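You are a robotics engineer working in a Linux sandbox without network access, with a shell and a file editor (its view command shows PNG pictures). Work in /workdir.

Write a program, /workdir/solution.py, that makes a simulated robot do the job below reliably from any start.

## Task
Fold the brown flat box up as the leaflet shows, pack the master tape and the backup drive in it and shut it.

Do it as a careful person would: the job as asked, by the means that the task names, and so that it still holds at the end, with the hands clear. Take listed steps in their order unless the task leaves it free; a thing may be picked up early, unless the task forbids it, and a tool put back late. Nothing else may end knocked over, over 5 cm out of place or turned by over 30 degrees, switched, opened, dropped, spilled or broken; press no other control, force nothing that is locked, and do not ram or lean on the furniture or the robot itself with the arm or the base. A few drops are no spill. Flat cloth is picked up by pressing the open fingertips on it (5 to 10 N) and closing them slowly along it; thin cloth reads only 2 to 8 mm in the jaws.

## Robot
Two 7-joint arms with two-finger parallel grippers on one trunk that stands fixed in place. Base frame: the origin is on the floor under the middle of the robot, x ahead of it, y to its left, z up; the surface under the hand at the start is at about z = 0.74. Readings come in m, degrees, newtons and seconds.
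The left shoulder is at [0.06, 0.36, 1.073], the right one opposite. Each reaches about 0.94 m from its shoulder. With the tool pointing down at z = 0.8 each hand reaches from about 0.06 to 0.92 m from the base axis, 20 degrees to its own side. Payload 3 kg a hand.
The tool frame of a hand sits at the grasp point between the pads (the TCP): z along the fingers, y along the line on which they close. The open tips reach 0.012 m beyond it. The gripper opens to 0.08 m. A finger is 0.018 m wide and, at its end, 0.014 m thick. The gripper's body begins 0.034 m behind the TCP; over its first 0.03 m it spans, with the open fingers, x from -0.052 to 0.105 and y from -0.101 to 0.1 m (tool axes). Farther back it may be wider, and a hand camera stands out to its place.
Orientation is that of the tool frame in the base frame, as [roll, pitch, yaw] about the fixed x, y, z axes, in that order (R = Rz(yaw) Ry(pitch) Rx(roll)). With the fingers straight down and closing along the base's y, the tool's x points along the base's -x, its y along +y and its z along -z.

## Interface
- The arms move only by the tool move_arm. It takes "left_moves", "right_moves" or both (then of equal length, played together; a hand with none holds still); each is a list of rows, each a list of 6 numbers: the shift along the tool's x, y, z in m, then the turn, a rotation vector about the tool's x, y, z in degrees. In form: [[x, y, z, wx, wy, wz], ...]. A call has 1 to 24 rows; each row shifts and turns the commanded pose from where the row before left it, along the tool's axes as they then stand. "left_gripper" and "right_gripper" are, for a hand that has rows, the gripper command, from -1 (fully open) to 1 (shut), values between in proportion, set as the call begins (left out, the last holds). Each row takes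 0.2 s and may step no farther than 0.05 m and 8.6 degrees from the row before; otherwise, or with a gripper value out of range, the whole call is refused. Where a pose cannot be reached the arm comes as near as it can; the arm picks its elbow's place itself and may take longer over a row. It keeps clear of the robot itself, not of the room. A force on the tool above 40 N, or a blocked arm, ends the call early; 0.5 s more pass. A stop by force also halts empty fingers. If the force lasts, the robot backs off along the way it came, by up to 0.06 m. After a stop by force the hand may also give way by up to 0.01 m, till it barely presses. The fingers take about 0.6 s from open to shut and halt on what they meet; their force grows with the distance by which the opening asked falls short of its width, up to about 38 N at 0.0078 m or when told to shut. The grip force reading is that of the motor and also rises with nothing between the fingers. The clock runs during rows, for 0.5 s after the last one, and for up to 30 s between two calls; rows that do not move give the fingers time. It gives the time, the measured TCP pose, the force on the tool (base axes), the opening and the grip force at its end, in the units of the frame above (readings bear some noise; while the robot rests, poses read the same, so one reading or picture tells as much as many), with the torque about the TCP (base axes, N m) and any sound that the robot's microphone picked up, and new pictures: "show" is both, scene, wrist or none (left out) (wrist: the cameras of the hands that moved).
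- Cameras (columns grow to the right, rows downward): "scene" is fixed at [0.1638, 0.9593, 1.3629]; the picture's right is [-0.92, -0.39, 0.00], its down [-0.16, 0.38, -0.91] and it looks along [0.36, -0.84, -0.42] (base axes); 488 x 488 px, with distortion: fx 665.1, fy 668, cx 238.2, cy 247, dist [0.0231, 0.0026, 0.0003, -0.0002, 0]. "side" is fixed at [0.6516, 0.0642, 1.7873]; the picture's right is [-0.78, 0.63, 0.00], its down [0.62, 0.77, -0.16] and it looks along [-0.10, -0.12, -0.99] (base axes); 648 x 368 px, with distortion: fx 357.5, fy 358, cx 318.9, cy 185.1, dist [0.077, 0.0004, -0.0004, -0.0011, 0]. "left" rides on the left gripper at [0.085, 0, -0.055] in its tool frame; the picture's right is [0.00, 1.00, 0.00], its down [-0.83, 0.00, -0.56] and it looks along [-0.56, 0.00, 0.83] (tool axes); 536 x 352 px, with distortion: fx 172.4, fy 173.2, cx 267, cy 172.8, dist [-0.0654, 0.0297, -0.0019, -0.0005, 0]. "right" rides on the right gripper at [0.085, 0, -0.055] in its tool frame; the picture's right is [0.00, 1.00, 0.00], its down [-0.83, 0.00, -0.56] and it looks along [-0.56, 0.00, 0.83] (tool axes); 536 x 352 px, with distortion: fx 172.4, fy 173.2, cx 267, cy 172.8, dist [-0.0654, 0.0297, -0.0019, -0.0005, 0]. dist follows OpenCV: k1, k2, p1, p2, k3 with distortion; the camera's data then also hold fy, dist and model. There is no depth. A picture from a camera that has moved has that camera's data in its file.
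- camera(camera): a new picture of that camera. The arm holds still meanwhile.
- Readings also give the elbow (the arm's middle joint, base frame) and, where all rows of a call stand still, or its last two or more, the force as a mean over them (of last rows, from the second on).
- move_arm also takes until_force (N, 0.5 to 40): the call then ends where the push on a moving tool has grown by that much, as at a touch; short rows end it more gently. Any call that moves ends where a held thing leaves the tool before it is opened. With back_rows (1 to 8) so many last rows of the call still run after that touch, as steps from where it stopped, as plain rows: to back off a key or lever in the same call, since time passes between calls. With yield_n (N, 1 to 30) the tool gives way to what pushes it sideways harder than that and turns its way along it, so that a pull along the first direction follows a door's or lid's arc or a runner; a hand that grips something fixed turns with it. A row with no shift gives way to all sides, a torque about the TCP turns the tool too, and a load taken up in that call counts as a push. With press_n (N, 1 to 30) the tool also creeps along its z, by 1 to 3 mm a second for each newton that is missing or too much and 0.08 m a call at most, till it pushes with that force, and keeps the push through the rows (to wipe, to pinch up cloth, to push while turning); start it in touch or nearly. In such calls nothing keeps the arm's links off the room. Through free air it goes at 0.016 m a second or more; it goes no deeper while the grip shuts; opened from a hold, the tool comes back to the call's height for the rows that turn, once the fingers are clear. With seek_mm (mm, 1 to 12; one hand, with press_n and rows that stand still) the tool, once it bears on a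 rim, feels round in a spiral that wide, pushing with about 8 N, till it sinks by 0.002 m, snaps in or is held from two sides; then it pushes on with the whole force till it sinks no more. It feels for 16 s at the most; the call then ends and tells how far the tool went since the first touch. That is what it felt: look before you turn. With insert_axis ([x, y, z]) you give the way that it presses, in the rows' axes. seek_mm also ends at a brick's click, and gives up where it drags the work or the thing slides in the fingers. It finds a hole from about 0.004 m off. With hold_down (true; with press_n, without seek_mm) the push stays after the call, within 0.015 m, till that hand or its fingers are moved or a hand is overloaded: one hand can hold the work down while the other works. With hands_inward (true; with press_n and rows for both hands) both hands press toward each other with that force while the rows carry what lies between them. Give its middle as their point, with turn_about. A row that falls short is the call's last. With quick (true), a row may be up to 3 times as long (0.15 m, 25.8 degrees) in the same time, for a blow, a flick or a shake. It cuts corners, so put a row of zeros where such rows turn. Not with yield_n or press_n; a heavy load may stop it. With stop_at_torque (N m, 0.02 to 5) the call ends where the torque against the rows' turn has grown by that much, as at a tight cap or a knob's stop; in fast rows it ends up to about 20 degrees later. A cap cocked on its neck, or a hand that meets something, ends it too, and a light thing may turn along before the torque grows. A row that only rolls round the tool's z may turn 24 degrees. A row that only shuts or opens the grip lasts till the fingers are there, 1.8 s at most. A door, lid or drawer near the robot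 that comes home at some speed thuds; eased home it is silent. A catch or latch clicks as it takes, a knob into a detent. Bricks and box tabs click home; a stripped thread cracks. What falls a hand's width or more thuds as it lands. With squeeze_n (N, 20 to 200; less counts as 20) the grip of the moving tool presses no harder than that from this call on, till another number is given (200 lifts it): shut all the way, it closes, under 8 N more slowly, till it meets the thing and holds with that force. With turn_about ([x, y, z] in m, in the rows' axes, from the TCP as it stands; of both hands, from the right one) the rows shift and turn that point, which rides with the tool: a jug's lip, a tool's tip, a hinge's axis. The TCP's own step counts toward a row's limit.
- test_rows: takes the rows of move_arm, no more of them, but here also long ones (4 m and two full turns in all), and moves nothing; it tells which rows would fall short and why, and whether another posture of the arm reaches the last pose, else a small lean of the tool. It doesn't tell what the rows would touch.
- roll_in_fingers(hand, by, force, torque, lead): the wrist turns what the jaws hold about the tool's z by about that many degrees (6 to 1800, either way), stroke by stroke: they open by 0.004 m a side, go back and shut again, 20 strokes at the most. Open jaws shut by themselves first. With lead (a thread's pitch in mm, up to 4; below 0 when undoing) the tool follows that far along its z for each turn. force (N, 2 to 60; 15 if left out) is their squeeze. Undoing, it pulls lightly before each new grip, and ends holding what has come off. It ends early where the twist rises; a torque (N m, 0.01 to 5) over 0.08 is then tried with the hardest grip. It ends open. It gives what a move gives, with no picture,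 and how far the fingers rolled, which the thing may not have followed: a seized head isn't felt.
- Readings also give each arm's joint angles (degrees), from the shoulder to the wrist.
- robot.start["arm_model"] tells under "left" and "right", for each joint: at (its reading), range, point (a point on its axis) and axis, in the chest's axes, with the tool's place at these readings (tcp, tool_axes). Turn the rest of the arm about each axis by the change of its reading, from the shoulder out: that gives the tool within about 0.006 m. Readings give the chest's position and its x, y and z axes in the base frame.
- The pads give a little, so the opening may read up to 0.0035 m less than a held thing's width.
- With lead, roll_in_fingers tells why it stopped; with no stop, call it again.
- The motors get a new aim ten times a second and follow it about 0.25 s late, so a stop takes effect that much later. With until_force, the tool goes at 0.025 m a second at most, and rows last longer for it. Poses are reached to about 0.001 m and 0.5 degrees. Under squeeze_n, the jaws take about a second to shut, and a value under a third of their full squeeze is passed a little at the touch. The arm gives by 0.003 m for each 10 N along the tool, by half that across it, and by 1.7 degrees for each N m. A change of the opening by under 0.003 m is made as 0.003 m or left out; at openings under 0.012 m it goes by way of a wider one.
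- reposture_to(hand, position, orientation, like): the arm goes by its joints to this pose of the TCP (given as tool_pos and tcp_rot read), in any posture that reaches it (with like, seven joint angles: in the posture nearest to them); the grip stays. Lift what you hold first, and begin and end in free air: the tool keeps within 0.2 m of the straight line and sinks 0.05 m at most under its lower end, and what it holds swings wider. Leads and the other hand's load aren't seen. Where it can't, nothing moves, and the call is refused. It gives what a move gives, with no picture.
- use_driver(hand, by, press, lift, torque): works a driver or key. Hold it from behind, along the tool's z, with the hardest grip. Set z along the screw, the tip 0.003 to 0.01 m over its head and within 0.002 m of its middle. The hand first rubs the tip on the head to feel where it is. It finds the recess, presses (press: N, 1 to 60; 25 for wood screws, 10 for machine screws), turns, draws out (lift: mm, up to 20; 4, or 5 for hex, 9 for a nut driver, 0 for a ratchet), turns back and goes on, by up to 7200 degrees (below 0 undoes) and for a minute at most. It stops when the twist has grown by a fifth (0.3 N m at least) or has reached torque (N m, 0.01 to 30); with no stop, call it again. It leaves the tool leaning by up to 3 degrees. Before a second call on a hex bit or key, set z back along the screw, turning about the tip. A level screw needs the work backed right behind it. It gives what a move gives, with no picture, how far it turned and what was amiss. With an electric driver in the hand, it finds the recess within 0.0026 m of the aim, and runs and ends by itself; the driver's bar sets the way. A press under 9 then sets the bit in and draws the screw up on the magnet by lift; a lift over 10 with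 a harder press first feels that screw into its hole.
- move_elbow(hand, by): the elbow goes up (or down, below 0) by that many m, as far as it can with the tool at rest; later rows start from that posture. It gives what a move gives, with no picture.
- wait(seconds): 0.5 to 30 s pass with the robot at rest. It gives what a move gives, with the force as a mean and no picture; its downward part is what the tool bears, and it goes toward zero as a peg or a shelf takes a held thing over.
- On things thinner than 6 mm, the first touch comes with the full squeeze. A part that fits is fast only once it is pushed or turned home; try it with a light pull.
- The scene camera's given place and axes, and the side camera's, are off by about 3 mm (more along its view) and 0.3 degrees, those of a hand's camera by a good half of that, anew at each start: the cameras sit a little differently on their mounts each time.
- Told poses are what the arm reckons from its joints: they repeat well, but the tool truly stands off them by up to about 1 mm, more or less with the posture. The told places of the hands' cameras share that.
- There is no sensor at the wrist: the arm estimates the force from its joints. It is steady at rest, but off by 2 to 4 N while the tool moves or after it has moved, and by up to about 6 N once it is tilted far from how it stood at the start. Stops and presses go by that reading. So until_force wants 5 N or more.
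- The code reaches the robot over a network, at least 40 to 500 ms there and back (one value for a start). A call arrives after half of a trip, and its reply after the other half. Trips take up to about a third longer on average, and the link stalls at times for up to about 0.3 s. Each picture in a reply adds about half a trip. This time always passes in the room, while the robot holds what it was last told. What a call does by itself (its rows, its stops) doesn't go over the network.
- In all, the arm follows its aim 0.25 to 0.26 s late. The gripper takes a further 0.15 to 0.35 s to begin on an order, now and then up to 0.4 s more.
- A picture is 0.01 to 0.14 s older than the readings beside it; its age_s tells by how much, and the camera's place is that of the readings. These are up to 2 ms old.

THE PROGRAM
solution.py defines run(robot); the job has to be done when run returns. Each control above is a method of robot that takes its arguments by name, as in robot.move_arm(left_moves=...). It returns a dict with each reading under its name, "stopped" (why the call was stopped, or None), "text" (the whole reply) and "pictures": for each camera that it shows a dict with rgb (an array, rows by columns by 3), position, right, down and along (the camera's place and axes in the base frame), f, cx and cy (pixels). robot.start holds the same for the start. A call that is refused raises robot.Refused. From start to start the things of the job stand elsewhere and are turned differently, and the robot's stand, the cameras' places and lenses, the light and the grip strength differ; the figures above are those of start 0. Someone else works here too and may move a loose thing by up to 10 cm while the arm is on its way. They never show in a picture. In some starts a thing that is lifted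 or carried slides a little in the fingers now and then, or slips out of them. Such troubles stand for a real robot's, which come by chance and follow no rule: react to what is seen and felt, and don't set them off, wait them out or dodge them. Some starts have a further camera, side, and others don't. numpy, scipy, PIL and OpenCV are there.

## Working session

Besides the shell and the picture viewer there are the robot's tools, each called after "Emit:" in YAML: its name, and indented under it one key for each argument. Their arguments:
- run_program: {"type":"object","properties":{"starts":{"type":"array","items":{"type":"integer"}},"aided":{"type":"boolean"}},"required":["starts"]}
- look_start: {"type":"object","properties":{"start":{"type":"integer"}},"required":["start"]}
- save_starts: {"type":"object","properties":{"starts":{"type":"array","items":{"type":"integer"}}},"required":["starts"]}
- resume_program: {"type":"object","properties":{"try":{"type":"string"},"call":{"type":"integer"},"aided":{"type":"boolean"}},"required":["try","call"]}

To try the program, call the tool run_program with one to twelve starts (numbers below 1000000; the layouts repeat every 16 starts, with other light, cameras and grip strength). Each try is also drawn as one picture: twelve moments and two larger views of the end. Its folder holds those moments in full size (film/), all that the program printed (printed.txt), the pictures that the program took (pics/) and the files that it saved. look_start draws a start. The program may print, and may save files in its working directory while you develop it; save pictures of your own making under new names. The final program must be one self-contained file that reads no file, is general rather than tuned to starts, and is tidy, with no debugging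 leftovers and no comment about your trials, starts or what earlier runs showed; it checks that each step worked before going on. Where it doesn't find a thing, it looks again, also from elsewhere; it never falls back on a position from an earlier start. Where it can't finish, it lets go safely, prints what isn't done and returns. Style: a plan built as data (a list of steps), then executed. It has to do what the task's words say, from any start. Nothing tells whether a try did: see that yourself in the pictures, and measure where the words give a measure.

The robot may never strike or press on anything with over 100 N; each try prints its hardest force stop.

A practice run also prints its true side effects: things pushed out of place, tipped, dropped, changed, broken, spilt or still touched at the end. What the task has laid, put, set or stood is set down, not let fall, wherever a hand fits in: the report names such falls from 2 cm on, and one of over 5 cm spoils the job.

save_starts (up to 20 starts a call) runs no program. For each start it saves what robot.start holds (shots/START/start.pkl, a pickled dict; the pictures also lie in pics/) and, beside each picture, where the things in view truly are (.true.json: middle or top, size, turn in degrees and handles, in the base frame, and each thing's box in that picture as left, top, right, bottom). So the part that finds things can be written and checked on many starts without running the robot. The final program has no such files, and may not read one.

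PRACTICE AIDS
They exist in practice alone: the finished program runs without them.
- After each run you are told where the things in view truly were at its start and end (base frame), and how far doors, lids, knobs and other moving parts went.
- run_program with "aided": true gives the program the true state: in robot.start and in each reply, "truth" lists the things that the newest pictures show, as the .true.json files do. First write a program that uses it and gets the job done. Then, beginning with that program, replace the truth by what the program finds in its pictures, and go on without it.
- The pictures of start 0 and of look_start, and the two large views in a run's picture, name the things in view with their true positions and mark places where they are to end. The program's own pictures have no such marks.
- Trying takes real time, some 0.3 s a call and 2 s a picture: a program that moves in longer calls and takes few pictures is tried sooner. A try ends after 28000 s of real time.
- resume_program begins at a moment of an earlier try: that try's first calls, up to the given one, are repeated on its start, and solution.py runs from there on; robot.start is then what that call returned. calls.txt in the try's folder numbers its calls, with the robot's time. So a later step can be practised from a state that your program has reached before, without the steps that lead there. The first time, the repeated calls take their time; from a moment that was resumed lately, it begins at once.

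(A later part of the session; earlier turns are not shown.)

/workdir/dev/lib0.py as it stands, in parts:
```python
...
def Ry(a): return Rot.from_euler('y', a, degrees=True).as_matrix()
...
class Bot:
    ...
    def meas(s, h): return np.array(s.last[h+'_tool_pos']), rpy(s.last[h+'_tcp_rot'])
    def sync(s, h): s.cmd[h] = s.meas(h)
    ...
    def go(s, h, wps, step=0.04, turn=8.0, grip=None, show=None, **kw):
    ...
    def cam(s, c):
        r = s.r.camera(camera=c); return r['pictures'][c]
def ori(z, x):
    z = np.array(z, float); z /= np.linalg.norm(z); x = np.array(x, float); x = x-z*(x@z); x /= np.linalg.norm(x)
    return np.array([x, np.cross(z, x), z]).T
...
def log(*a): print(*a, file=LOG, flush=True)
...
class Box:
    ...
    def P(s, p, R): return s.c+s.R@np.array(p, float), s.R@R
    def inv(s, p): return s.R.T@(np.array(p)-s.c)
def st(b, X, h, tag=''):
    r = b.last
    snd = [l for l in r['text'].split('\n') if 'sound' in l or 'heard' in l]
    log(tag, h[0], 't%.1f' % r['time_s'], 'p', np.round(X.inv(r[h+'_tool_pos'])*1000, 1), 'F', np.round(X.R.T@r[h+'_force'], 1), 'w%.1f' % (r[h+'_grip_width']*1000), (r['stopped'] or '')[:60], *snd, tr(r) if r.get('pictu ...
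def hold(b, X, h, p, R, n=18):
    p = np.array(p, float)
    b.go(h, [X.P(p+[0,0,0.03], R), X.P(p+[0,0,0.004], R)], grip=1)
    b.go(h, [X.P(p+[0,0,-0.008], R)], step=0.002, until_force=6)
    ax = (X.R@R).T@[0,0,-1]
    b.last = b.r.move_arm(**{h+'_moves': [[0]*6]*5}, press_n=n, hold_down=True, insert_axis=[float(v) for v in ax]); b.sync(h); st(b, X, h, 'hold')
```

Emit:
resume_program:
  try: "003_start0"
  call: 2
  aided: true

```text
start 0: the program ran to its end; ended at 40 s after 19 calls; force stops 0; side effects: masters box is still touched; picture: runs/007_start0/film.png
truly, at the start (base frame, m): brown flat box middle [0.578, -0.058, 0.741], turned -84.0 degrees; master tape middle [0.588, 0.163, 0.748], turned -59.0 degrees; brown flat box inside top [0.58, -0.058, 0.743], turned -84.0 degrees; backup drive middle [0.759, 0.183, 0.749], turned 74.0 degrees; brown strip knob middle [0.618, 0.326, 0.749], turned -80.0 degrees; orange fader cap middle [0.618, 0.378, 0.748], turned -105.0 degrees; yellow key cap middle [0.678, 0.326, 0.747], turned -78.0 degrees; purple strip knob middle [0.558, 0.378, 0.749], turned -110.0 degrees; white strip knob middle [0.678, 0.378, 0.749], turned -65.0 degrees; red key cap middle [0.618, 0.43, 0.747], turned -78.0 degrees; brown strip knob middle [0.558, 0.43, 0.749], turned -125.0 degrees; green strip knob middle [0.678, 0.43, 0.749], turned -45.0 degrees; brown flat box right side middle [0.59, -0.166, 0.741], turned to 0.0 degrees (shut 90.0, open 0.0); brown flat box right back ear middle [0.687, -0.154, 0.741], turned to 0.0 degrees (shut 90.0, open 0.0); brown flat box right front ear middle [0.49, -0.177, 0.741], turned to -0.0 degrees (shut 90.0, open 0.0); brown flat box back wall middle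 [0.676, -0.047, 0.741], turned to -0.0 degrees (shut 90.0, open 0.0)
truly, at the end (base frame, m): brown flat box middle [0.579, -0.059, 0.741], turned -84.0 degrees; master tape middle [0.588, 0.163, 0.748], turned -59.0 degrees; brown flat box inside top [0.58, -0.058, 0.743], turned -84.0 degrees; backup drive middle [0.759, 0.183, 0.749], turned 74.0 degrees; brown flat box right side middle [0.591, -0.166, 0.741], turned to 0.0 degrees (shut 90.0, open 0.0); brown flat box front wall middle [0.481, -0.069, 0.741], turned to 0.0 degrees (shut 90.0, open 0.0); brown flat box right front ear middle [0.491, -0.177, 0.742], turned to 0.0 degrees (shut 90.0, open 0.0); brown flat box left side middle [0.567, 0.049, 0.741], turned to 0.0 degrees (shut 90.0, open 0.0); brown flat box wall top middle [0.456, -0.072, 0.742], turned to -0.0 degrees (shut 90.0, open 0.0); brown flat box back wall middle [0.676, -0.048, 0.741], turned to 0.0 degrees (shut 90.0, open 0.0); brown flat box right back ear middle [0.688, -0.155, 0.741], turned to 0.0 degrees (shut 90.0, open 0.0); brown flat box left front ear middle [0.467, 0.038, 0.742], turned to 0.0 degrees (shut 90.0, open 0.0); brown flat box inner wall middle [0.432, -0.075, 0.742], turned to -0.0 degrees (shut 90.0, open 0.0); brown flat box left back ear middle [0.664, 0.06, 0.742], turned to 0.0 degrees (shut 90.0, open 0.0); brown flat box lid middle [0.769, -0.037, 0.742], turned to -0.0 degrees (shut 90.0, open 0.0); brown flat box right lid wing middle [0.782, -0.135, 0.742], turned to -0.0 degrees (shut 90.0, open 0.0)
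truly, parts that move: brown flat box right side turns from 90 (shut) to 0 (open) degrees: 0 at the start, 0 to 11.4 on the way, 0 at the end; brown flat box right back ear turns from 90 (shut) to 0 (open) degrees: 0 at the start, 0 to 0 on the way, 0 at the end; brown flat box right front ear turns from 90 (shut) to 0 (open) degrees: -0 at the start, -0 to -0 on the way, 0 at the end; brown flat box back wall turns from 90 (shut) to 0 (open) degrees: -0 at the start, -0 to -0 on the way, 0 at the end; brown flat box left side turns from 90 (shut) to 0 (open) degrees: 0 at the start, 0 to 0 on the way, 0 at the end; brown flat box left back ear turns from 90 (shut) to 0 (open) degrees: 0 at the start, 0 to 0 on the way, 0 at the end; brown flat box left front ear turns from 90 (shut) to 0 (open) degrees: -0 at the start, -0 to -0 on the way, 0 at the end; brown flat box front wall turns from 90 (shut) to 0 (open) degrees: -0 at the start, -0 to -0 on the way, 0 at the end
```

```bash
cd /workdir; cat $(ls -d runs/* | tail -1)/log.txt | sed 's/LS=[^ ]* //; s/LFE=.*//'
```

```text
hold l t11.4 p [-10.1 -20.1  17.1] F [-4.8 -5.5 20.9] w0.0  
 r t13.2 p [143.  -20.1  12.6] F [ 0.7 -1.  -0.1] w0.0  
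press r t14.8 p [138.3 -20.4  12.2] F [11.3 -2.4  0.1] w0.0  
 l t14.8 p [-10.1 -20.1  17.1] F [-5.3 -3.7 20.4] w0.0  
up r t15.8 p [137.9 -20.4  16.6] F [11.6 -0.6 -3.3] w0.0  box[0.579, -0.058, 0.741] y-84.0 t0 RS=5.7 FW=0 RFE=0 WT=-0 BW=0 RBE=0 
 l t15.8 p [-10.1 -20.1  17.1] F [-5.5 -3.7 20.7] w0.0  box[0.579, -0.058, 0.741] y-84.0 t0 RS=5.7 FW=0 RFE=0 WT=-0 BW=0 RBE=0 
up r t16.8 p [137.1 -20.6  23. ] F [ 8.   3.4 -3.8] w0.0  box[0.579, -0.058, 0.741] y-84.0 t0 RS=11.4 FW=0 RFE=0 WT=-0 BW=0 RBE=0 
 l t16.8 p [-10.1 -19.9  17.1] F [-5.6 -3.5 20.2] w0.0  box[0.579, -0.058, 0.741] y-84.0 t0 RS=11.4 FW=0 RFE=0 WT=-0 BW=0 RBE=0 
up r t17.8 p [127.4 -20.5  30.3] F [ 1.9  1.2 -1.5] w0.0  box[0.579, -0.058, 0.741] y-84.0 t0 RS=0 FW=0 RFE=0 WT=-0 BW=0 RBE=0 
 l t17.8 p [-10.  -20.   17.1] F [-5.  -3.4 20.1] w0.0  box[0.579, -0.058, 0.741] y-84.0 t0 RS=0 FW=0 RFE=0 WT=-0 BW=0 RBE=0 
push r t19.6 p [114.4 -19.9  39.9] F [ 1.6 -0.6 -1. ] w0.0  box[0.579, -0.058, 0.741] y-84.0 t0 RS=0 FW=0 RFE=0 WT=-0 BW=0 RBE=0 
push r t21.0 p [104.5 -20.   39.7] F [ 0.2 -1.   0.3] w0.0  box[0.579, -0.058, 0.741] y-84.0 t0 RS=0 FW=0 RFE=0 WT=-0 BW=0 RBE=0 
push r t22.4 p [ 94.9 -19.6  39.9] F [ 0.3  1.3 -0.9] w0.0  box[0.579, -0.058, 0.741] y-84.0 t0 RS=0 FW=0 RFE=0 WT=-0 BW=0 RBE=0 
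free r t24.0 p [139.2 -19.7  40.2] F [-0.5 -0.1  0.1] w0.0  box[0.579, -0.058, 0.741] y-84.0 t0 RS=0 FW=0 RFE=0 WT=-0 BW=0 
push r t29.2 p [ 83.8 -19.5  39.7] F [ 0.5 -1.9  0.5] w0.0  box[0.579, -0.058, 0.741] y-84.0 t0 RS=0 FW=0 RFE=0 WT=-0 BW=0 RBE=0 
free r t31.0 p [140.  -19.2  38.9] F [ 2.1  0.3 -0.1] w0.0  box[0.579, -0.058, 0.741] y-84.0 t0 RS=0 FW=0 RFE=0 WT=-0 BW=0 
push r t36.8 p [ 75.2 -19.5  39.6] F [ 0.7  1.  -0.5] w0.0  box[0.579, -0.059, 0.741] y-84.0 t0 RS=0 FW=0 RFE=0 WT=-0 BW=0 
free r t38.8 p [140.7 -20.   39.8] F [0.2 0.5 0.8] w0.0  box[0.579, -0.059, 0.741] y-84.0 t0 RS=0 FW=0 RFE=0 WT=-0 BW=0 
```

```bash
cd /workdir/dev && tr '\n' ';' < ../runs/007_start0/calls.txt | cut -c1-200; cat > e2.py <<'E'
def run(robot):
    b = Bot(robot)
    X = Box([0.579,-0.058],-84)
    RR = ori([0,0,-1],[1,0,0])
    r=0.0435
    b.last=robot.move_arm(right_moves=[[0]*6]*5,press_n=18,insert_axis=[-1,0,0]); st(b,X,'right','press'); st(b,X,'left')
    a=0
    for k in range(5):
        rows=[]
        for j in range(3):
            a2=a+np.radians(3); rows.append([r*(np.cos(a2)-np.cos(a)),0,-r*(np.sin(a2)-np.sin(a)),0,0,0]); a=a2
        b.last=robot.move_arm(right_moves=rows,press_n=18 if k<3 else 10,insert_axis=[-1,0,0],show='wrist'); st(b,X,'right','up')
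        if b.last['right_force'][1]>-2: return
    b.sync('right'); p=X.inv(b.cmd['right'][0])
    for x in (0.115,0.105,0.095,0.085,0.075):
        b.go('right',[X.P([x,-0.02,0.035],RR)],step=0.003,show='wrist'); st(b,X,'right','push')
        if x<0.1:
            b.go('right',[X.P([0.14,-0.02,0.035],RR)],step=0.01,show='wrist'); st(b,X,'right','free')
            b.go('right',[X.P([0.14,-0.02,0.02],RR),X.P([0.12,-0.02,0.02],RR)],step=0.01)
E
cat lib0.py e2.py > ../solution.py
```

```text
1 2.8 s move_arm;2 5.8 s move_arm;3 8.4 s move_arm;4 9.9 s move_arm;5 11.4 s move_arm;6 13.2 s move_arm;7 14.8 s move_arm;8 15.8 s move_arm;9 16.8 s move_arm;10 17.8 s move_arm;11 19.6 s move_arm;12 2
```

Emit:
resume_program:
  try: "007_start0"
  call: 6
  aided: true

```text
start 0: the program ran to its end; ended at 20 s after 5 calls; force stops 0; side effects: masters box is still touched; picture: runs/008_start0/film.png
truly, at the start (base frame, m): brown flat box middle [0.578, -0.058, 0.741], turned -84.0 degrees; master tape middle [0.588, 0.163, 0.748], turned -59.0 degrees; brown flat box inside top [0.58, -0.058, 0.743], turned -84.0 degrees; backup drive middle [0.759, 0.183, 0.749], turned 74.0 degrees; brown strip knob middle [0.618, 0.326, 0.749], turned -80.0 degrees; orange fader cap middle [0.618, 0.378, 0.748], turned -105.0 degrees; yellow key cap middle [0.678, 0.326, 0.747], turned -78.0 degrees; purple strip knob middle [0.558, 0.378, 0.749], turned -110.0 degrees; white strip knob middle [0.678, 0.378, 0.749], turned -65.0 degrees; red key cap middle [0.618, 0.43, 0.747], turned -78.0 degrees; brown strip knob middle [0.558, 0.43, 0.749], turned -125.0 degrees; green strip knob middle [0.678, 0.43, 0.749], turned -45.0 degrees; brown flat box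 right side middle [0.59, -0.166, 0.741], turned to 0.0 degrees (shut 90.0, open 0.0); brown flat box right back ear middle [0.687, -0.154, 0.741], turned to 0.0 degrees (shut 90.0, open 0.0); brown flat box right front ear middle [0.49, -0.177, 0.741], turned to -0.0 degrees (shut 90.0, open 0.0); brown flat box back wall middle [0.676, -0.047, 0.741], turned to -0.0 degrees (shut 90.0, open 0.0)
truly, at the end (base frame, m): brown flat box middle [0.579, -0.056, 0.741], turned -84.0 degrees; master tape middle [0.588, 0.163, 0.748], turned -59.0 degrees; brown flat box inside top [0.581, -0.056, 0.743], turned -84.0 degrees; backup drive middle [0.759, 0.183, 0.749], turned 74.0 degrees; brown flat box right side middle [0.591, -0.164, 0.745], turned to 8.2 degrees (shut 90.0, open 0.0); brown flat box front wall middle [0.482, -0.067, 0.741], turned to 0.0 degrees (shut 90.0, open 0.0); brown flat box right front ear middle [0.491, -0.174, 0.745], turned to 0.0 degrees (shut 90.0, open 0.0); brown flat box left side middle [0.568, 0.051, 0.742], turned to 0.1 degrees (shut 90.0, open 0.0); brown flat box wall top middle [0.457, -0.069, 0.742], turned to -0.0 degrees (shut 90.0, open 0.0); brown flat box back wall middle [0.677, -0.046, 0.741], turned to 0.0 degrees (shut 90.0, open 0.0); brown flat box right back ear middle [0.688, -0.153, 0.745], turned to 0.0 degrees (shut 90.0, open 0.0); brown flat box left front ear middle [0.468, 0.04, 0.742], turned to 0.0 degrees (shut 90.0, open 0.0); brown flat box inner wall middle [0.433, -0.072, 0.742], turned to -0.0 degrees (shut 90.0, open 0.0); brown flat box left back ear middle [0.665, 0.061, 0.742], turned to 0.0 degrees (shut 90.0, open 0.0); brown flat box lid middle [0.77, -0.036, 0.741], turned to -0.0 degrees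 (shut 90.0, open 0.0); brown flat box right lid wing middle [0.783, -0.133, 0.741], turned to -0.0 degrees (shut 90.0, open 0.0)
truly, parts that move: brown flat box right side turns from 90 (shut) to 0 (open) degrees: 0 at the start, 0 to 25.8 on the way, 8.2 at the end; brown flat box right back ear turns from 90 (shut) to 0 (open) degrees: 0 at the start, 0 to 0 on the way, 0 at the end; brown flat box right front ear turns from 90 (shut) to 0 (open) degrees: -0 at the start, -0 to -0 on the way, 0 at the end; brown flat box back wall turns from 90 (shut) to 0 (open) degrees: -0 at the start, -0 to -0 on the way, 0 at the end; brown flat box left side turns from 90 (shut) to 0 (open) degrees: 0 at the start, 0 to 0.1 on the way, 0.1 at the end; brown flat box left back ear turns from 90 (shut) to 0 (open) degrees: 0 at the start, 0 to 0 on the way, 0 at the end; brown flat box left front ear turns from 90 (shut) to 0 (open) degrees: -0 at the start, -0 to -0 on the way, 0 at the end; brown flat box front wall turns from 90 (shut) to 0 (open) degrees: -0 at the start, -0 to -0 on the way, 0 at the end
```

```bash
cd /workdir; cat $(ls -d runs/* | tail -1)/log.txt | sed 's/LS=[^ ]* //; s/FW=.*//'
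```

```text
press r t14.8 p [135.9 -20.5  12.3] F [17.  -0.7  0.1] w0.0  
 l t14.8 p [-12.3 -20.   17.3] F [-7.8 -3.3 20.8] w0.0  
up r t16.0 p [134.9 -20.6  17.9] F [16.9  0.5 -1.9] w0.0  box[0.579, -0.056, 0.741] y-84.0 t0 RS=7.3 
up r t17.2 p [133.8 -20.7  24.3] F [16.3  2.1 -3.1] w0.0  box[0.579, -0.056, 0.741] y-84.0 t0 RS=15.6 
up r t18.4 p [130.5 -21.1  32.5] F [16.8  0.4  1.2] w0.0  box[0.579, -0.056, 0.741] y-84.0 t0 RS=25.8 
up r t19.6 p [124.2 -21.7  37.9] F [ 1.2 -0.  -0.6] w0.0  box[0.579, -0.056, 0.741] y-84.0 t0 RS=8.2 
```

```bash
cd /workdir/dev && cat >> lib0.py <<'E'
def pressgo(b, h, wps, n, axis, step=0.04, **kw):
    rows, end = b.rows(h, wps, step)
    b.last = b.r.move_arm(**{h+'_moves': rows}, press_n=n, insert_axis=[float(v) for v in axis], **kw); b.sync(h)
E
cat > e2.py <<'E'
def run(robot):
    b = Bot(robot)
    X = Box([0.578,-0.058],-84)
    RLt = ori([1,0,-1],[-1,0,0])
    hold(b,X,'left',[-0.03,0.05,0.018],RLt,20)
    r=0.0435
    th=3.5
    R=Ry(th)@ori([0,0,-1],[0,-1,0])   # tool y = box -x
    off=np.array([0,-0.04,0.012])
    def at(x,z): return X.P(np.array([x,-0.045,z])-R@off,R)
    b.go('right',[at(0.138,0.05),at(0.138,0.0013)],grip=-1,show='wrist'); st(b,X,'right')
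    ax=R.T@[-1,0,0]
    b.last=robot.move_arm(right_moves=[[0]*6]*5,press_n=12,insert_axis=list(ax)); b.sync('right'); st(b,X,'right','press'); st(b,X,'left')
    a=0
    for k in range(4):
        rows=[]
        for j in range(4):
            a2=a+np.radians(3); rows.append([*(R.T@[r*(np.cos(a2)-np.cos(a)),0,r*(np.sin(a2)-np.sin(a))]),0,0,0]); a=a2
        b.last=robot.move_arm(right_moves=rows,press_n=12 if k<3 else 8,insert_axis=list(ax),show='wrist'); st(b,X,'right','up')
        if b.last['right_force'][1]>-2: return
    b.sync('right'); p=X.inv(b.cmd['right'][0])
    for x in (0.105,0.09,0.08,0.07):
        b.go('right',[at(x,0.028)],step=0.003,show='wrist'); st(b,X,'right','push')
        b.go('right',[at(0.125,0.028)],step=0.01,show='wrist'); st(b,X,'right','free')
        b.go('right',[at(0.125,0.018)],step=0.01)
E
cat lib0.py e2.py > ../solution.py
```

```text
(no output)
```

Emit:
resume_program:
  try: "003_start0"
  call: 2
  aided: true

```text
start 0: the program ran to its end; ended at 45 s after 21 calls; force stops 1, the hardest at 40 N; side effects: masters box left side is still touched; picture: runs/009_start0/film.png
truly, at the start (base frame, m): brown flat box middle [0.578, -0.058, 0.741], turned -84.0 degrees; master tape middle [0.588, 0.163, 0.748], turned -59.0 degrees; brown flat box inside top [0.58, -0.058, 0.743], turned -84.0 degrees; backup drive middle [0.759, 0.183, 0.749], turned 74.0 degrees; brown strip knob middle [0.618, 0.326, 0.749], turned -80.0 degrees; orange fader cap middle [0.618, 0.378, 0.748], turned -105.0 degrees; yellow key cap middle [0.678, 0.326, 0.747], turned -78.0 degrees; purple strip knob middle [0.558, 0.378, 0.749], turned -110.0 degrees; white strip knob middle [0.678, 0.378, 0.749], turned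 -65.0 degrees; red key cap middle [0.618, 0.43, 0.747], turned -78.0 degrees; brown strip knob middle [0.558, 0.43, 0.749], turned -125.0 degrees; green strip knob middle [0.678, 0.43, 0.749], turned -45.0 degrees; brown flat box right side middle [0.59, -0.166, 0.741], turned to 0.0 degrees (shut 90.0, open 0.0); brown flat box right back ear middle [0.687, -0.154, 0.741], turned to 0.0 degrees (shut 90.0, open 0.0); brown flat box right front ear middle [0.49, -0.177, 0.741], turned to -0.0 degrees (shut 90.0, open 0.0); brown flat box back wall middle [0.676, -0.047, 0.741], turned to -0.0 degrees (shut 90.0, open 0.0)
truly, at the end (base frame, m): brown flat box middle [0.579, -0.045, 0.742], turned -85.0 degrees; master tape middle [0.588, 0.163, 0.748], turned -59.0 degrees; brown flat box inside top [0.581, -0.045, 0.743], turned -85.0 degrees; backup drive middle [0.759, 0.183, 0.749], turned 74.0 degrees; brown flat box right side middle [0.588, -0.153, 0.742], turned to 0.9 degrees (shut 90.0, open 0.0); brown flat box back wall middle [0.677, -0.037, 0.741], turned to 0.1 degrees (shut 90.0, open 0.0); brown flat box right front ear middle [0.488, -0.161, 0.742], turned to -0.0 degrees (shut 90.0, open 0.0); brown flat box left back ear middle [0.668, 0.071, 0.742], turned to 1.4 degrees (shut 90.0, open 0.0); brown flat box left side middle [0.57, 0.063, 0.741], turned to -0.2 degrees (shut 90.0, open 0.0); brown flat box front wall middle [0.481, -0.053, 0.742], turned to -0.1 degrees (shut 90.0, open 0.0); brown flat box wall top middle [0.457, -0.055, 0.742], turned to -0.0 degrees (shut 90.0, open 0.0); brown flat box right back ear middle [0.685, -0.144, 0.742], turned to -0.0 degrees (shut 90.0, open 0.0); brown flat box lid middle [0.77, -0.029,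 0.742], turned to -0.0 degrees (shut 90.0, open 0.0); brown flat box inner wall middle [0.432, -0.057, 0.742], turned to -0.0 degrees (shut 90.0, open 0.0); brown flat box left lid wing middle [0.765, 0.069, 0.742], turned to 0.8 degrees (shut 90.0, open 0.0); brown flat box left front ear middle [0.47, 0.055, 0.742], turned to 0.4 degrees (shut 90.0, open 0.0)
truly, parts that move: brown flat box right side turns from 90 (shut) to 0 (open) degrees: 0 at the start, 0 to 5 on the way, 0.9 at the end; brown flat box right back ear turns from 90 (shut) to 0 (open) degrees: 0 at the start, 0 to 0 on the way, -0 at the end; brown flat box right front ear turns from 90 (shut) to 0 (open) degrees: -0 at the start, -0 to -0 on the way, -0 at the end; brown flat box back wall turns from 90 (shut) to 0 (open) degrees: -0 at the start, -0.2 to 1.9 on the way, 0.1 at the end; brown flat box left side turns from 90 (shut) to 0 (open) degrees: 0 at the start, -0.2 to 6.2 on the way, -0.2 at the end; brown flat box left back ear turns from 90 (shut) to 0 (open) degrees: 0 at the start, 0 to 1.4 on the way, 1.4 at the end; brown flat box left front ear turns from 90 (shut) to 0 (open) degrees: -0 at the start, -0 to 0.4 on the way, 0.4 at the end; brown flat box front wall turns from 90 (shut) to 0 (open) degrees: -0 at the start, -0.1 to -0 on the way, -0.1 at the end
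```

```bash
cd /workdir; cat $(ls -d runs/* | tail -1)/log.txt | sed -E 's/ (LS|FW|WT|IW|BW|LID|LW|RW|LF|.[FB]E)=[^ ]*//g'
```

```text
hold l t11.3 p [-29.8  49.1  27.2] F [ 0.5 -2.7 16.6] w0.0  
 r t14.7 p [ 97.7 -45.5  15.8] F [ 0.6 -0.2  0.2] w79.4  box[0.578, -0.058, 0.741] y-84.0 t0 RS=0
press r t16.3 p [ 85.  -46.   15.6] F [ 6.1 -1.1  0. ] w80.1  
 l t16.3 p [-29.5  49.1  26.4] F [ 0.6 -2.  19.4] w0.0  
up r t17.7 p [ 82.4 -46.8  23.6] F [ 9.9 -2.1 -1.7] w80.1  box[0.577, -0.052, 0.746] y-85.0 t2 RS=-0
up r t19.1 p [ 79.8 -46.5  32. ] F [11.6 -5.9 -0.8] w80.1  box[0.577, -0.05, 0.75] y-85.0 t4 RS=-0
up r t20.5 p [ 78.1 -47.   40.2] F [13.2 -3.3  0.4] w80.1  box[0.577, -0.049, 0.753] y-85.0 t5 RS=1.9
up r t21.9 p [ 77.6 -47.   46.3] F [12.2 -3.9  0. ] w80.1  box[0.577, -0.049, 0.753] y-85.0 t7 RS=4.9
push r t23.5 p [ 70.8 -45.4  43.2] F [19.6 -6.1  2.2] w80.1  box[0.579, -0.042, 0.751] y-85.0 t6 RS=5
free r t24.7 p [ 81.7 -43.5  44. ] F [-0.1 -0.2 -0.7] w79.4  box[0.58, -0.044, 0.742] y-85.0 t0 RS=0.9
push r t28.7 p [ 47.  -43.7  43.8] F [-1.2 -0.6  1.3] w79.4  box[0.58, -0.044, 0.742] y-85.0 t0 RS=0.9
free r t30.1 p [ 81.7 -43.6  43.9] F [-2.1 -0.4  0.6] w79.4  box[0.579, -0.044, 0.742] y-85.0 t0 RS=0.9
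push r t34.9 p [ 37.7 -43.7  44.4] F [ 0.3  0.9 -2.1] w79.4  box[0.579, -0.045, 0.742] y-85.0 t0 RS=0.9
free r t36.5 p [ 82.7 -43.2  44.2] F [-0.4  1.4 -0.7] w79.4  box[0.579, -0.045, 0.742] y-85.0 t0 RS=0.9
push r t41.9 p [ 28.9 -43.8  43.6] F [ 2.2  0.3 -1.2] w79.4  box[0.579, -0.045, 0.742] y-85.0 t0 RS=0.9
free r t43.7 p [ 82.2 -43.8  43.9] F [ 1.5  0.5 -0.2] w79.4  box[0.579, -0.045, 0.742] y-85.0 t0 RS=0.9
```

```bash
cd /workdir/dev && cat > e3.py <<'E'
def run(robot):
    b = Bot(robot)
    c=robot.start['pictures']['scene']
    p=c['position']+0.52*c['along']+0.1*c['down']
    out=[]
    z=c['down']; 
    for x,g in ((c['right'],-1),(-c['along'],1),(c['along'],-0.3)):
        R=ori(z,x)
        b.go('left',[(p,R)],grip=g)
        pic=b.cam('scene'); out.append((b.meas('left'),b.last['left_grip_width'],pic))
    pickle.dump(out,open('hand.pkl','wb'))
E
cat lib0.py e3.py > ../solution.py
```

```text
(no output)
```

Emit:
run_program:
  starts: [0]

```text
start 0: the program ran to its end; ended at 13 s after 6 calls; force stops 0; side effects: none; picture: runs/010_start0/film.png
truly, at the start (base frame, m): brown flat box middle [0.578, -0.058, 0.741], turned -84.0 degrees; master tape middle [0.588, 0.163, 0.748], turned -59.0 degrees; brown flat box inside top [0.58, -0.058, 0.743], turned -84.0 degrees; backup drive middle [0.759, 0.183, 0.749], turned 74.0 degrees; brown strip knob middle [0.618, 0.326, 0.749], turned -80.0 degrees; orange fader cap middle [0.618, 0.378, 0.748], turned -105.0 degrees; yellow key cap middle [0.678, 0.326, 0.747], turned -78.0 degrees; purple strip knob middle [0.558, 0.378, 0.749], turned -110.0 degrees; white strip knob middle [0.678, 0.378, 0.749], turned -65.0 degrees; red key cap middle [0.618, 0.43, 0.747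], turned -78.0 degrees; brown strip knob middle [0.558, 0.43, 0.749], turned -125.0 degrees; green strip knob middle [0.678, 0.43, 0.749], turned -45.0 degrees; brown flat box right side middle [0.59, -0.166, 0.741], turned to 0.0 degrees (shut 90.0, open 0.0); brown flat box right back ear middle [0.687, -0.154, 0.741], turned to 0.0 degrees (shut 90.0, open 0.0); brown flat box right front ear middle [0.49, -0.177, 0.741], turned to -0.0 degrees (shut 90.0, open 0.0); brown flat box back wall middle [0.676, -0.047, 0.741], turned to -0.0 degrees (shut 90.0, open 0.0)
truly, at the end (base frame, m): brown flat box middle [0.578, -0.058, 0.741], turned -84.0 degrees; master tape middle [0.588, 0.163, 0.748], turned -59.0 degrees; brown flat box inside top [0.58, -0.058, 0.743], turned -84.0 degrees; backup drive middle [0.759, 0.183, 0.749], turned 74.0 degrees; brown flat box right side middle [0.59, -0.166, 0.741], turned to 0.0 degrees (shut 90.0, open 0.0); brown flat box right back ear middle [0.687, -0.154, 0.741], turned to 0.0 degrees (shut 90.0, open 0.0); brown flat box right front ear middle [0.49, -0.177, 0.741], turned to -0.0 degrees (shut 90.0, open 0.0); brown flat box back wall middle [0.676, -0.047, 0.741], turned to -0.0 degrees (shut 90.0, open 0.0); leaflet middle [0.824, -0.391, 0.873], turned -102.0 degrees; brown flat box right lid wing middle [0.782, -0.134, 0.741], turned to 0.0 degrees (shut 90.0, open 0.0); brown flat box front wall middle [0.48, -0.069, 0.741], turned to -0.0 degrees (shut 90.0, open 0.0); brown flat box wall top middle [0.456, -0.072, 0.741], turned to -0.0 degrees (shut 90.0, open 0.0); brown flat box inner wall middle [0.431, -0.075, 0.741], turned to 0.0 degrees (shut 90.0, open 0.0); brown flat box lid middle [0.768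, -0.037, 0.741], turned to 0.0 degrees (shut 90.0, open 0.0); brown strip knob middle [0.558, 0.43, 0.749], turned -125.0 degrees; brown flat box left side middle [0.566, 0.049, 0.741], turned to 0.0 degrees (shut 90.0, open 0.0)
truly, parts that move: brown flat box right side turns from 90 (shut) to 0 (open) degrees: 0 at the start, 0 to 0 on the way, 0 at the end; brown flat box right back ear turns from 90 (shut) to 0 (open) degrees: 0 at the start, 0 to 0 on the way, 0 at the end; brown flat box right front ear turns from 90 (shut) to 0 (open) degrees: -0 at the start, -0 to -0 on the way, -0 at the end; brown flat box back wall turns from 90 (shut) to 0 (open) degrees: -0 at the start, -0 to -0 on the way, -0 at the end; brown flat box right lid wing turns from 90 (shut) to 0 (open) degrees: 0 at the start, 0 to 0 on the way, 0 at the end; brown flat box front wall turns from 90 (shut) to 0 (open) degrees: -0 at the start, -0 to -0 on the way, -0 at the end; brown flat box wall top turns from 90 (shut) to 0 (open) degrees: -0 at the start, -0 to -0 on the way, -0 at the end; brown flat box inner wall turns from 90 (shut) to 0 (open) degrees: 0 at the start, 0 to 0 on the way, 0 at the end
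```

```bash
cd /workdir && cat > tmp/hand.py <<'E'
import pickle,cv2,numpy as np,glob
out=pickle.load(open(sorted(glob.glob('runs/*/hand.pkl'))[-1],'rb'))
def proj(c,P):
    d=P-c['position']; x=d@c['right']/(d@c['along']); y=d@c['down']/(d@c['along']); r2=x*x+y*y; k=c['dist']; g=1+k[0]*r2+k[1]*r2*r2
    return c['cx']+c['f']*(x*g+2*k[2]*x*y+k[3]*(r2+2*x*x)), c['cy']+c['fy']*(y*g+k[2]*(r2+2*y*y)+2*k[3]*x*y)
ims=[]
for i,((p,R),w,c) in enumerate(out):
    u=np.arange(-0.14,0.14,0.0004); v=np.arange(-0.22,0.03,0.0004); U,V=np.meshgrid(u,v)
    P=p+U[...,None]*R[:,0 if i==0 else 1]+V[...,None]*R[:,2]
    x,y=proj(c,P); im=cv2.remap(c['rgb'][:,:,::-1].copy(),x.astype('f4'),y.astype('f4'),cv2.INTER_CUBIC)
    for a in np.arange(-0.14,0.14,0.02):
        for b in np.arange(-0.22,0.03,0.02):
            cv2.circle(im,(int(round((a+0.14)/0.0004)),int(round((b+0.22)/0.0004))),3 if abs(a)+abs(b)<1e-6 else 1,(0,0,255),-1)
    ims.append(im); print(w,R.T@(c['position']-p))
cv2.imwrite('tmp/a.png',np.hstack(ims[:2])); cv2.imwrite('tmp/b.png',ims[2])
E
python3 tmp/hand.py
```

```text
0.0801 [ 0.00190133  0.52015765 -0.10048915]
0.0 [ 0.52004436  0.00190362 -0.10092257]
0.0522 [-0.51599072 -0.06677914 -0.10177518]
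```

View /workdir/tmp/a.png

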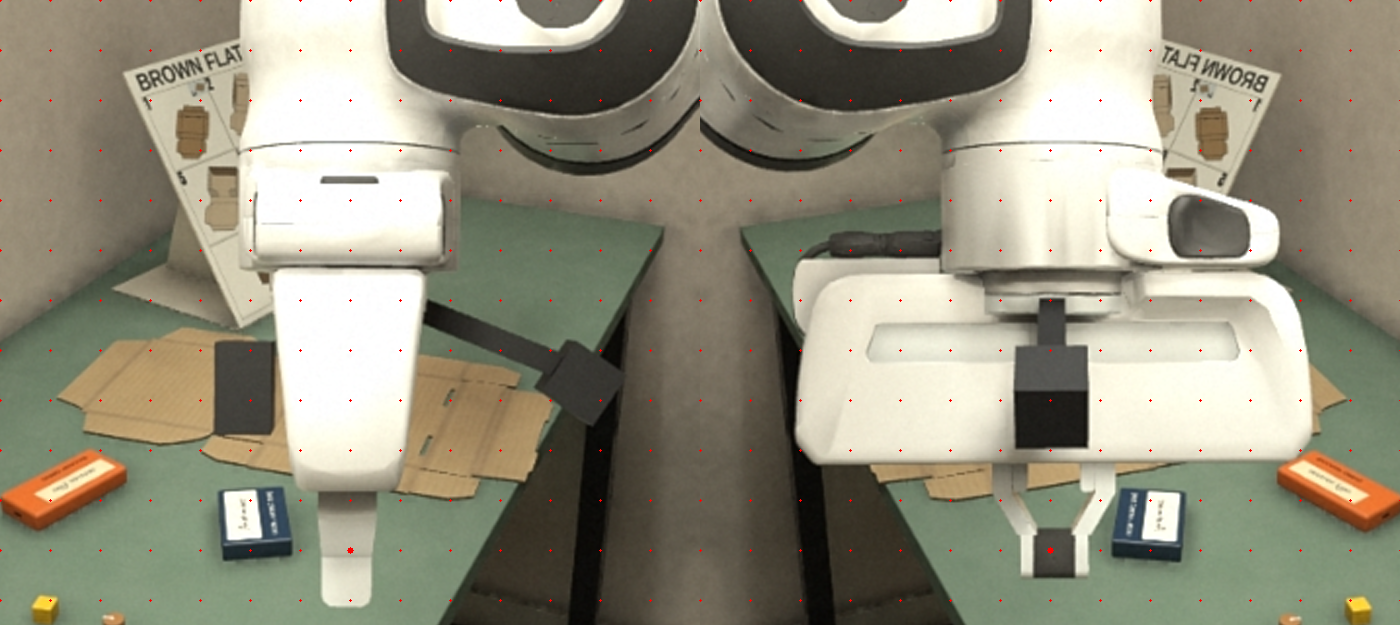

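View /workdir/tmp/b.png

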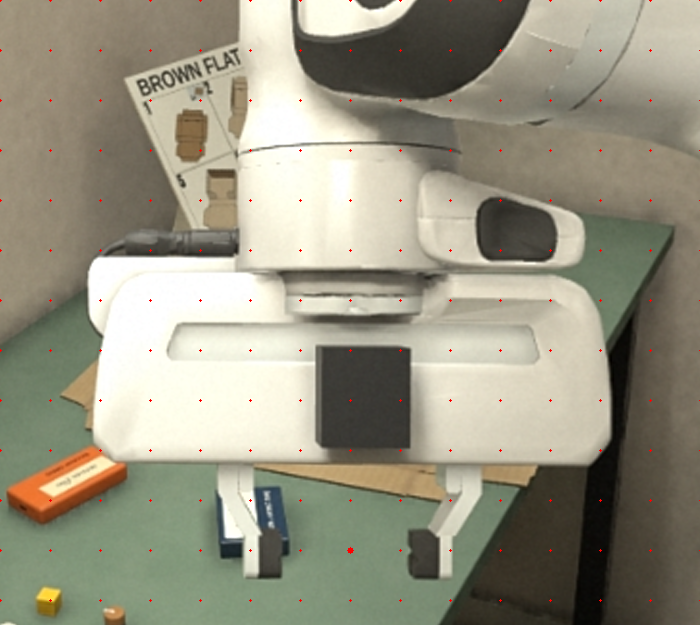

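```bash
cd /workdir/dev && cat > e2.py <<'E'
def run(robot):
    b = Bot(robot)
    X = Box([0.578,-0.058],-84)
    R0=ori([0,0,-1],[-1,0,0]); RLt = ori([0,-0.5,-1],[0,1,0])
    b.go('left',[X.P([-0.1,0.05,0.15],RLt)])
    hold(b,X,'left',[0.0,0.055,0.018],RLt,20); log(b.last['text'])
    r=0.0435
    th=3.5
    R=Ry(th)@ori([0,0,-1],[0,-1,0])   # tool y = box -x
    off=np.array([0,-0.04,0.012])
    def at(x,z): return X.P(np.array([x,-0.045,z])-R@off,R)
    b.go('right',[at(0.2,0.1),at(0.136,0.05),at(0.136,0.0013)],grip=-1,show='wrist'); st(b,X,'right')
    ax=R.T@[-1,0,0]
    b.last=robot.move_arm(right_moves=[[0]*6]*5,press_n=12,insert_axis=list(ax)); b.sync('right'); st(b,X,'right','press'); st(b,X,'left')
    a=0
    for k in range(4):
        rows=[]
        for j in range(4):
            a2=a+np.radians(3); rows.append([*(R.T@[r*(np.cos(a2)-np.cos(a)),0,r*(np.sin(a2)-np.sin(a))]),0,0,0]); a=a2
        b.last=robot.move_arm(right_moves=rows,press_n=12 if k<3 else 8,insert_axis=list(ax),show='wrist'); st(b,X,'right','up')
        if b.last['right_force'][1]>-2: return
    b.sync('right'); p=X.inv(b.cmd['right'][0])
    for x in (0.105,0.09,0.08,0.07):
        b.go('right',[at(x,0.028)],step=0.003,show='wrist'); st(b,X,'right','push')
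        b.go('right',[at(0.125,0.028)],step=0.01,show='wrist'); st(b,X,'right','free')
        b.go('right',[at(0.125,0.018)],step=0.01)
E
cat lib0.py e2.py > ../solution.py
```

```text
(no output)
```

Emit:
resume_program:
  try: "003_start0"
  call: 2
  aided: true

```text
start 0: the program ran to its end; ended at 23 s after 9 calls; force stops 0; side effects: masters box is still touched; picture: runs/011_start0/film.png
truly, at the start (base frame, m): brown flat box middle [0.578, -0.058, 0.741], turned -84.0 degrees; master tape middle [0.588, 0.163, 0.748], turned -59.0 degrees; brown flat box inside top [0.58, -0.058, 0.743], turned -84.0 degrees; backup drive middle [0.759, 0.183, 0.749], turned 74.0 degrees; brown strip knob middle [0.618, 0.326, 0.749], turned -80.0 degrees; orange fader cap middle [0.618, 0.378, 0.748], turned -105.0 degrees; yellow key cap middle [0.678, 0.326, 0.747], turned -78.0 degrees; purple strip knob middle [0.558, 0.378, 0.749], turned -110.0 degrees; white strip knob middle [0.678, 0.378, 0.749], turned -65.0 degrees; red key cap middle [0.618, 0.43, 0.747], turned -78.0 degrees; brown strip knob middle [0.558, 0.43, 0.749], turned -125.0 degrees; green strip knob middle [0.678, 0.43, 0.749], turned -45.0 degrees; brown flat box right side middle [0.59, -0.166, 0.741], turned to 0.0 degrees (shut 90.0, open 0.0); brown flat box right back ear middle [0.687, -0.154, 0.741], turned to 0.0 degrees (shut 90.0, open 0.0); brown flat box right front ear middle [0.49, -0.177, 0.741], turned to -0.0 degrees (shut 90.0, open 0.0); brown flat box back wall middle [0.676, -0.047, 0.741], turned to -0.0 degrees (shut 90.0, open 0.0)
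truly, at the end (base frame, m): brown flat box middle [0.582, -0.055, 0.741], turned -86.0 degrees; master tape middle [0.588, 0.163, 0.748], turned -59.0 degrees; brown flat box inside top [0.583, -0.055, 0.743], turned -86.0 degrees; backup drive middle [0.759, 0.183, 0.749], turned 74.0 degrees; brown flat box back wall middle [0.68, -0.048, 0.741], turned to 0.2 degrees (shut 90.0, open 0.0); brown flat box right side middle [0.589, -0.163, 0.741], turned to 0.1 degrees (shut 90.0, open 0.0); brown flat box right front ear middle [0.489, -0.17, 0.742], turned to -0.0 degrees (shut 90.0, open 0.0); brown flat box front wall middle [0.483, -0.062, 0.742], turned to -0.0 degrees (shut 90.0, open 0.0); brown flat box wall top middle [0.459, -0.063, 0.742], turned to -0.0 degrees (shut 90.0, open 0.0); brown flat box left back ear middle [0.671, 0.06, 0.741], turned to 0.1 degrees (shut 90.0, open 0.0); brown flat box right back ear middle [0.687, -0.155, 0.741], turned to 0.1 degrees (shut 90.0, open 0.0); brown flat box left side middle [0.574, 0.053, 0.741], turned to 0.1 degrees (shut 90.0, open 0.0); brown flat box inner wall middle [0.434, -0.065, 0.742], turned to -0.0 degrees (shut 90.0, open 0.0); brown flat box lid middle [0.772, -0.041, 0.742], turned to -0.2 degrees (shut 90.0, open 0.0); brown flat box left lid wing middle [0.768, 0.057, 0.742], turned to 0.0 degrees (shut 90.0, open 0.0); brown flat box right lid wing middle [0.782, -0.139, 0.742], turned to -0.0 degrees (shut 90.0, open 0.0)
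truly, parts that move: brown flat box right side turns from 90 (shut) to 0 (open) degrees: 0 at the start, 0 to 9.3 on the way, 0.1 at the end; brown flat box right back ear turns from 90 (shut) to 0 (open) degrees: 0 at the start, 0 to 0.1 on the way, 0.1 at the end; brown flat box right front ear turns from 90 (shut) to 0 (open) degrees: -0 at the start, -0 to -0 on the way, -0 at the end; brown flat box back wall turns from 90 (shut) to 0 (open) degrees: -0 at the start, -0 to 0.2 on the way, 0.2 at the end; brown flat box left side turns from 90 (shut) to 0 (open) degrees: 0 at the start, 0 to 0.1 on the way, 0.1 at the end; brown flat box left back ear turns from 90 (shut) to 0 (open) degrees: 0 at the start, 0 to 0.1 on the way, 0.1 at the end; brown flat box left front ear turns from 90 (shut) to 0 (open) degrees: -0 at the start, -0 to -0 on the way, -0 at the end; brown flat box front wall turns from 90 (shut) to 0 (open) degrees: -0 at the start, -0 to -0 on the way, -0 at the end
```

```bash
cd /workdir; cat $(ls -d runs/* | tail -1)/log.txt | grep -v '^right_\|^chest' | sed -E 's/ (LS|FW|WT|IW|BW|LID|LW|RW|LF|.[FB]E)=[^ ]*//g'
```

```text
hold l t13.6 p [ 0.3 55.6 17.1] F [-3.1 -5.  20.1] w0.0  
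time_s: 13.6
left_tool_pos: [0.6333, -0.0525, 0.7571]
left_tcp_rot: [180.0, 26.5, 5.9]
left_force: [-5.3, 2.6, 20.1]
left_mean force: [-4.7, 2.24, 17.61]
left_still pressing with: 20
left_torque: [0.11, -0.11, 0.07]
left_grip_width: 0.0
left_grip_force: 29.3
left_joint angles: [20.9, 71.9, 20.8, 51.3, -4.0, 80.0, -141.2]
left_elbow: [0.352, 0.217, 1.0981]
left joints allow a turn about the tool's z of: [70.0, -270.0]
 r t17.6 p [ 96.2 -46.1  15.9] F [ 0.9  0.4 -1.1] w79.8  box[0.58, -0.059, 0.741] y-84.0 t0 RS=0.1
press r t19.2 p [ 89.1 -45.9  15.7] F [ 7.  -1.7  0.2] w80.1  
 l t19.2 p [ 0.2 57.2 17.2] F [-2.6 -1.7 19. ] w0.0  
up r t20.6 p [ 85.1 -47.2  22.4] F [ 9.2 -0.6 -1.8] w80.1  box[0.581, -0.055, 0.741] y-85.0 t0 RS=9.3
up r t22.0 p [ 76.1 -45.3  32.8] F [ 1.8 -2.6  0.1] w79.8  box[0.582, -0.055, 0.741] y-86.0 t0 RS=0.1
up r t23.4 p [ 60.2 -45.8  40.6] F [ 0.6  0.5 -0.9] w79.8  box[0.582, -0.055, 0.741] y-86.0 t0 RS=0.1
```

```bash
cd /workdir/dev && cat > e2.py <<'E'
def run(robot):
    b = Bot(robot)
    X = Box([0.578,-0.058],-84)
    r=0.0435
    R0=ori([0,0,-1],[0,-1,0])   # tool y = box -x
    def at(x,z,th,w):
        R=Ry(-th)@R0
        return X.P(np.array([x,0,z])-R@[0,w/2,0.012],R)
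    w=0.08; xa=0.132-w; th=-1.7
    b.go('right',[at(xa,0.05,th,w),at(xa,0.006,th,w)],grip=-1); st(b,X,'right')
    b.go('right',[at(xa,0.001,th,w)],step=0.002); st(b,X,'right')
    b.last=robot.move_arm(right_moves=[[0]*6]*5,press_n=28,show='wrist'); b.sync('right'); st(b,X,'right','press'); log(b.last['right_tcp_rot'],b.last['right_torque'])
    b.last=robot.move_arm(right_moves=[[0]*6]*5,press_n=28,right_gripper=1,squeeze_n=20,show='wrist'); b.sync('right'); st(b,X,'right','shut'); log(b.last['right_grip_force'])
    for k in range(7):
        w=b.last['right_grip_width']
        if w<0.03: break
        ax=b.cmd['right'][1].T@[0,0,-1]
        b.last=robot.move_arm(right_moves=[[0,0,0,1.0,0,0]]*4,turn_about=[0,w/2,0.012],press_n=28,insert_axis=list(ax),show='wrist'); b.sync('right'); st(b,X,'right','turn'); log(b.last['right_tcp_rot'],b.last['right_grip_force'])
    b.go('right',[b.cmd['right']]*4,grip=-1,show='wrist'); st(b,X,'right','open')
    p,R=b.cmd['right']
    b.go('right',[(p+[0,0,0.06],R)],show='wrist'); st(b,X,'right','free')
E
python3 - <<'E'
import numpy as np
from scipy.spatial.transform import Rotation as Rot
R0=np.array([[0,-1,0],[-1,0,0],[0,0,-1.]]).T
for th in (-1.7,):
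    R=Rot.from_euler('y',-th,degrees=True).as_matrix()@R0
    print('A',R@[0,0.04,0.012],'B',R@[0,-0.04,0.012])
    R=R@Rot.from_euler('x',10,degrees=True).as_matrix()
    print('A',R@[0,0.04,0.012],'B',R@[0,-0.04,0.012])
E
cat lib0.py e2.py > ../solution.py
```

```text
A [-0.04033839  0.         -0.01080807] B [ 0.0396264   0.         -0.01318137]
A [-0.03784876  0.         -0.01764856] B [ 0.04131331  0.         -0.00610006]
```

Emit:
resume_program:
  try: "003_start0"
  call: 2
  aided: true

```text
start 0: the program ran to its end; ended at 27 s after 13 calls; force stops 1, the hardest at 40 N; side effects: none; picture: runs/012_start0/film.png
truly, at the start (base frame, m): brown flat box middle [0.578, -0.058, 0.741], turned -84.0 degrees; master tape middle [0.588, 0.163, 0.748], turned -59.0 degrees; brown flat box inside top [0.58, -0.058, 0.743], turned -84.0 degrees; backup drive middle [0.759, 0.183, 0.749], turned 74.0 degrees; brown strip knob middle [0.618, 0.326, 0.749], turned -80.0 degrees; orange fader cap middle [0.618, 0.378, 0.748], turned -105.0 degrees; yellow key cap middle [0.678, 0.326, 0.747], turned -78.0 degrees; purple strip knob middle [0.558, 0.378, 0.749], turned -110.0 degrees; white strip knob middle [0.678, 0.378, 0.749], turned -65.0 degrees; red key cap middle [0.618, 0.43, 0.747], turned -78.0 degrees; brown strip knob middle [0.558, 0.43, 0.749], turned -125.0 degrees; green strip knob middle [0.678, 0.43, 0.749], turned -45.0 degrees; brown flat box right side middle [0.59, -0.166, 0.741], turned to 0.0 degrees (shut 90.0, open 0.0); brown flat box right back ear middle [0.687, -0.154, 0.741], turned to 0.0 degrees (shut 90.0, open 0.0); brown flat box right front ear middle [0.49, -0.177, 0.741], turned to -0.0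 degrees (shut 90.0, open 0.0); brown flat box back wall middle [0.676, -0.047, 0.741], turned to -0.0 degrees (shut 90.0, open 0.0)
truly, at the end (base frame, m): brown flat box middle [0.581, -0.053, 0.742], turned -84.0 degrees; master tape middle [0.588, 0.163, 0.748], turned -59.0 degrees; brown flat box inside top [0.583, -0.052, 0.743], turned -84.0 degrees; backup drive middle [0.759, 0.183, 0.749], turned 74.0 degrees; brown flat box right side middle [0.593, -0.16, 0.742], turned to 1.2 degrees (shut 90.0, open 0.0); brown flat box right front ear middle [0.493, -0.171, 0.742], turned to 0.0 degrees (shut 90.0, open 0.0); brown flat box right back ear middle [0.69, -0.149, 0.742], turned to 0.2 degrees (shut 90.0, open 0.0); brown flat box front wall middle [0.483, -0.064, 0.742], turned to 0.0 degrees (shut 90.0, open 0.0); brown flat box back wall middle [0.678, -0.042, 0.742], turned to -0.0 degrees (shut 90.0, open 0.0); brown flat box wall top middle [0.458, -0.066, 0.742], turned to 0.0 degrees (shut 90.0, open 0.0); brown flat box inner wall middle [0.434, -0.069, 0.742], turned to -0.0 degrees (shut 90.0, open 0.0); brown flat box right lid wing middle [0.785, -0.129, 0.742], turned to 0.0 degrees (shut 90.0, open 0.0); brown flat box left side middle [0.569, 0.055, 0.742], turned to 0.1 degrees (shut 90.0, open 0.0); brown flat box lid middle [0.771, -0.031, 0.742], turned to 0.0 degrees (shut 90.0, open 0.0); brown flat box left front ear middle [0.469, 0.043, 0.742], turned to 0.0 degrees (shut 90.0, open 0.0); brown flat box left back ear middle [0.666, 0.066, 0.742], turned to 0.2 degrees (shut 90.0, open 0.0)
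truly, parts that move: brown flat box right side turns from 90 (shut) to 0 (open) degrees: 0 at the start, 0 to 1.2 on the way, 1.2 at the end; brown flat box right back ear turns from 90 (shut) to 0 (open) degrees: 0 at the start, 0 to 0.2 on the way, 0.2 at the end; brown flat box right front ear turns from 90 (shut) to 0 (open) degrees: -0 at the start, -0 to -0 on the way, 0 at the end; brown flat box back wall turns from 90 (shut) to 0 (open) degrees: -0 at the start, -0 to 0.1 on the way, -0 at the end; brown flat box left side turns from 90 (shut) to 0 (open) degrees: 0 at the start, 0 to 0.1 on the way, 0.1 at the end; brown flat box left back ear turns from 90 (shut) to 0 (open) degrees: 0 at the start, 0 to 0.2 on the way, 0.2 at the end; brown flat box left front ear turns from 90 (shut) to 0 (open) degrees: -0 at the start, -0 to -0 on the way, 0 at the end; brown flat box front wall turns from 90 (shut) to 0 (open) degrees: -0 at the start, -0 to 0.1 on the way, 0 at the end
```

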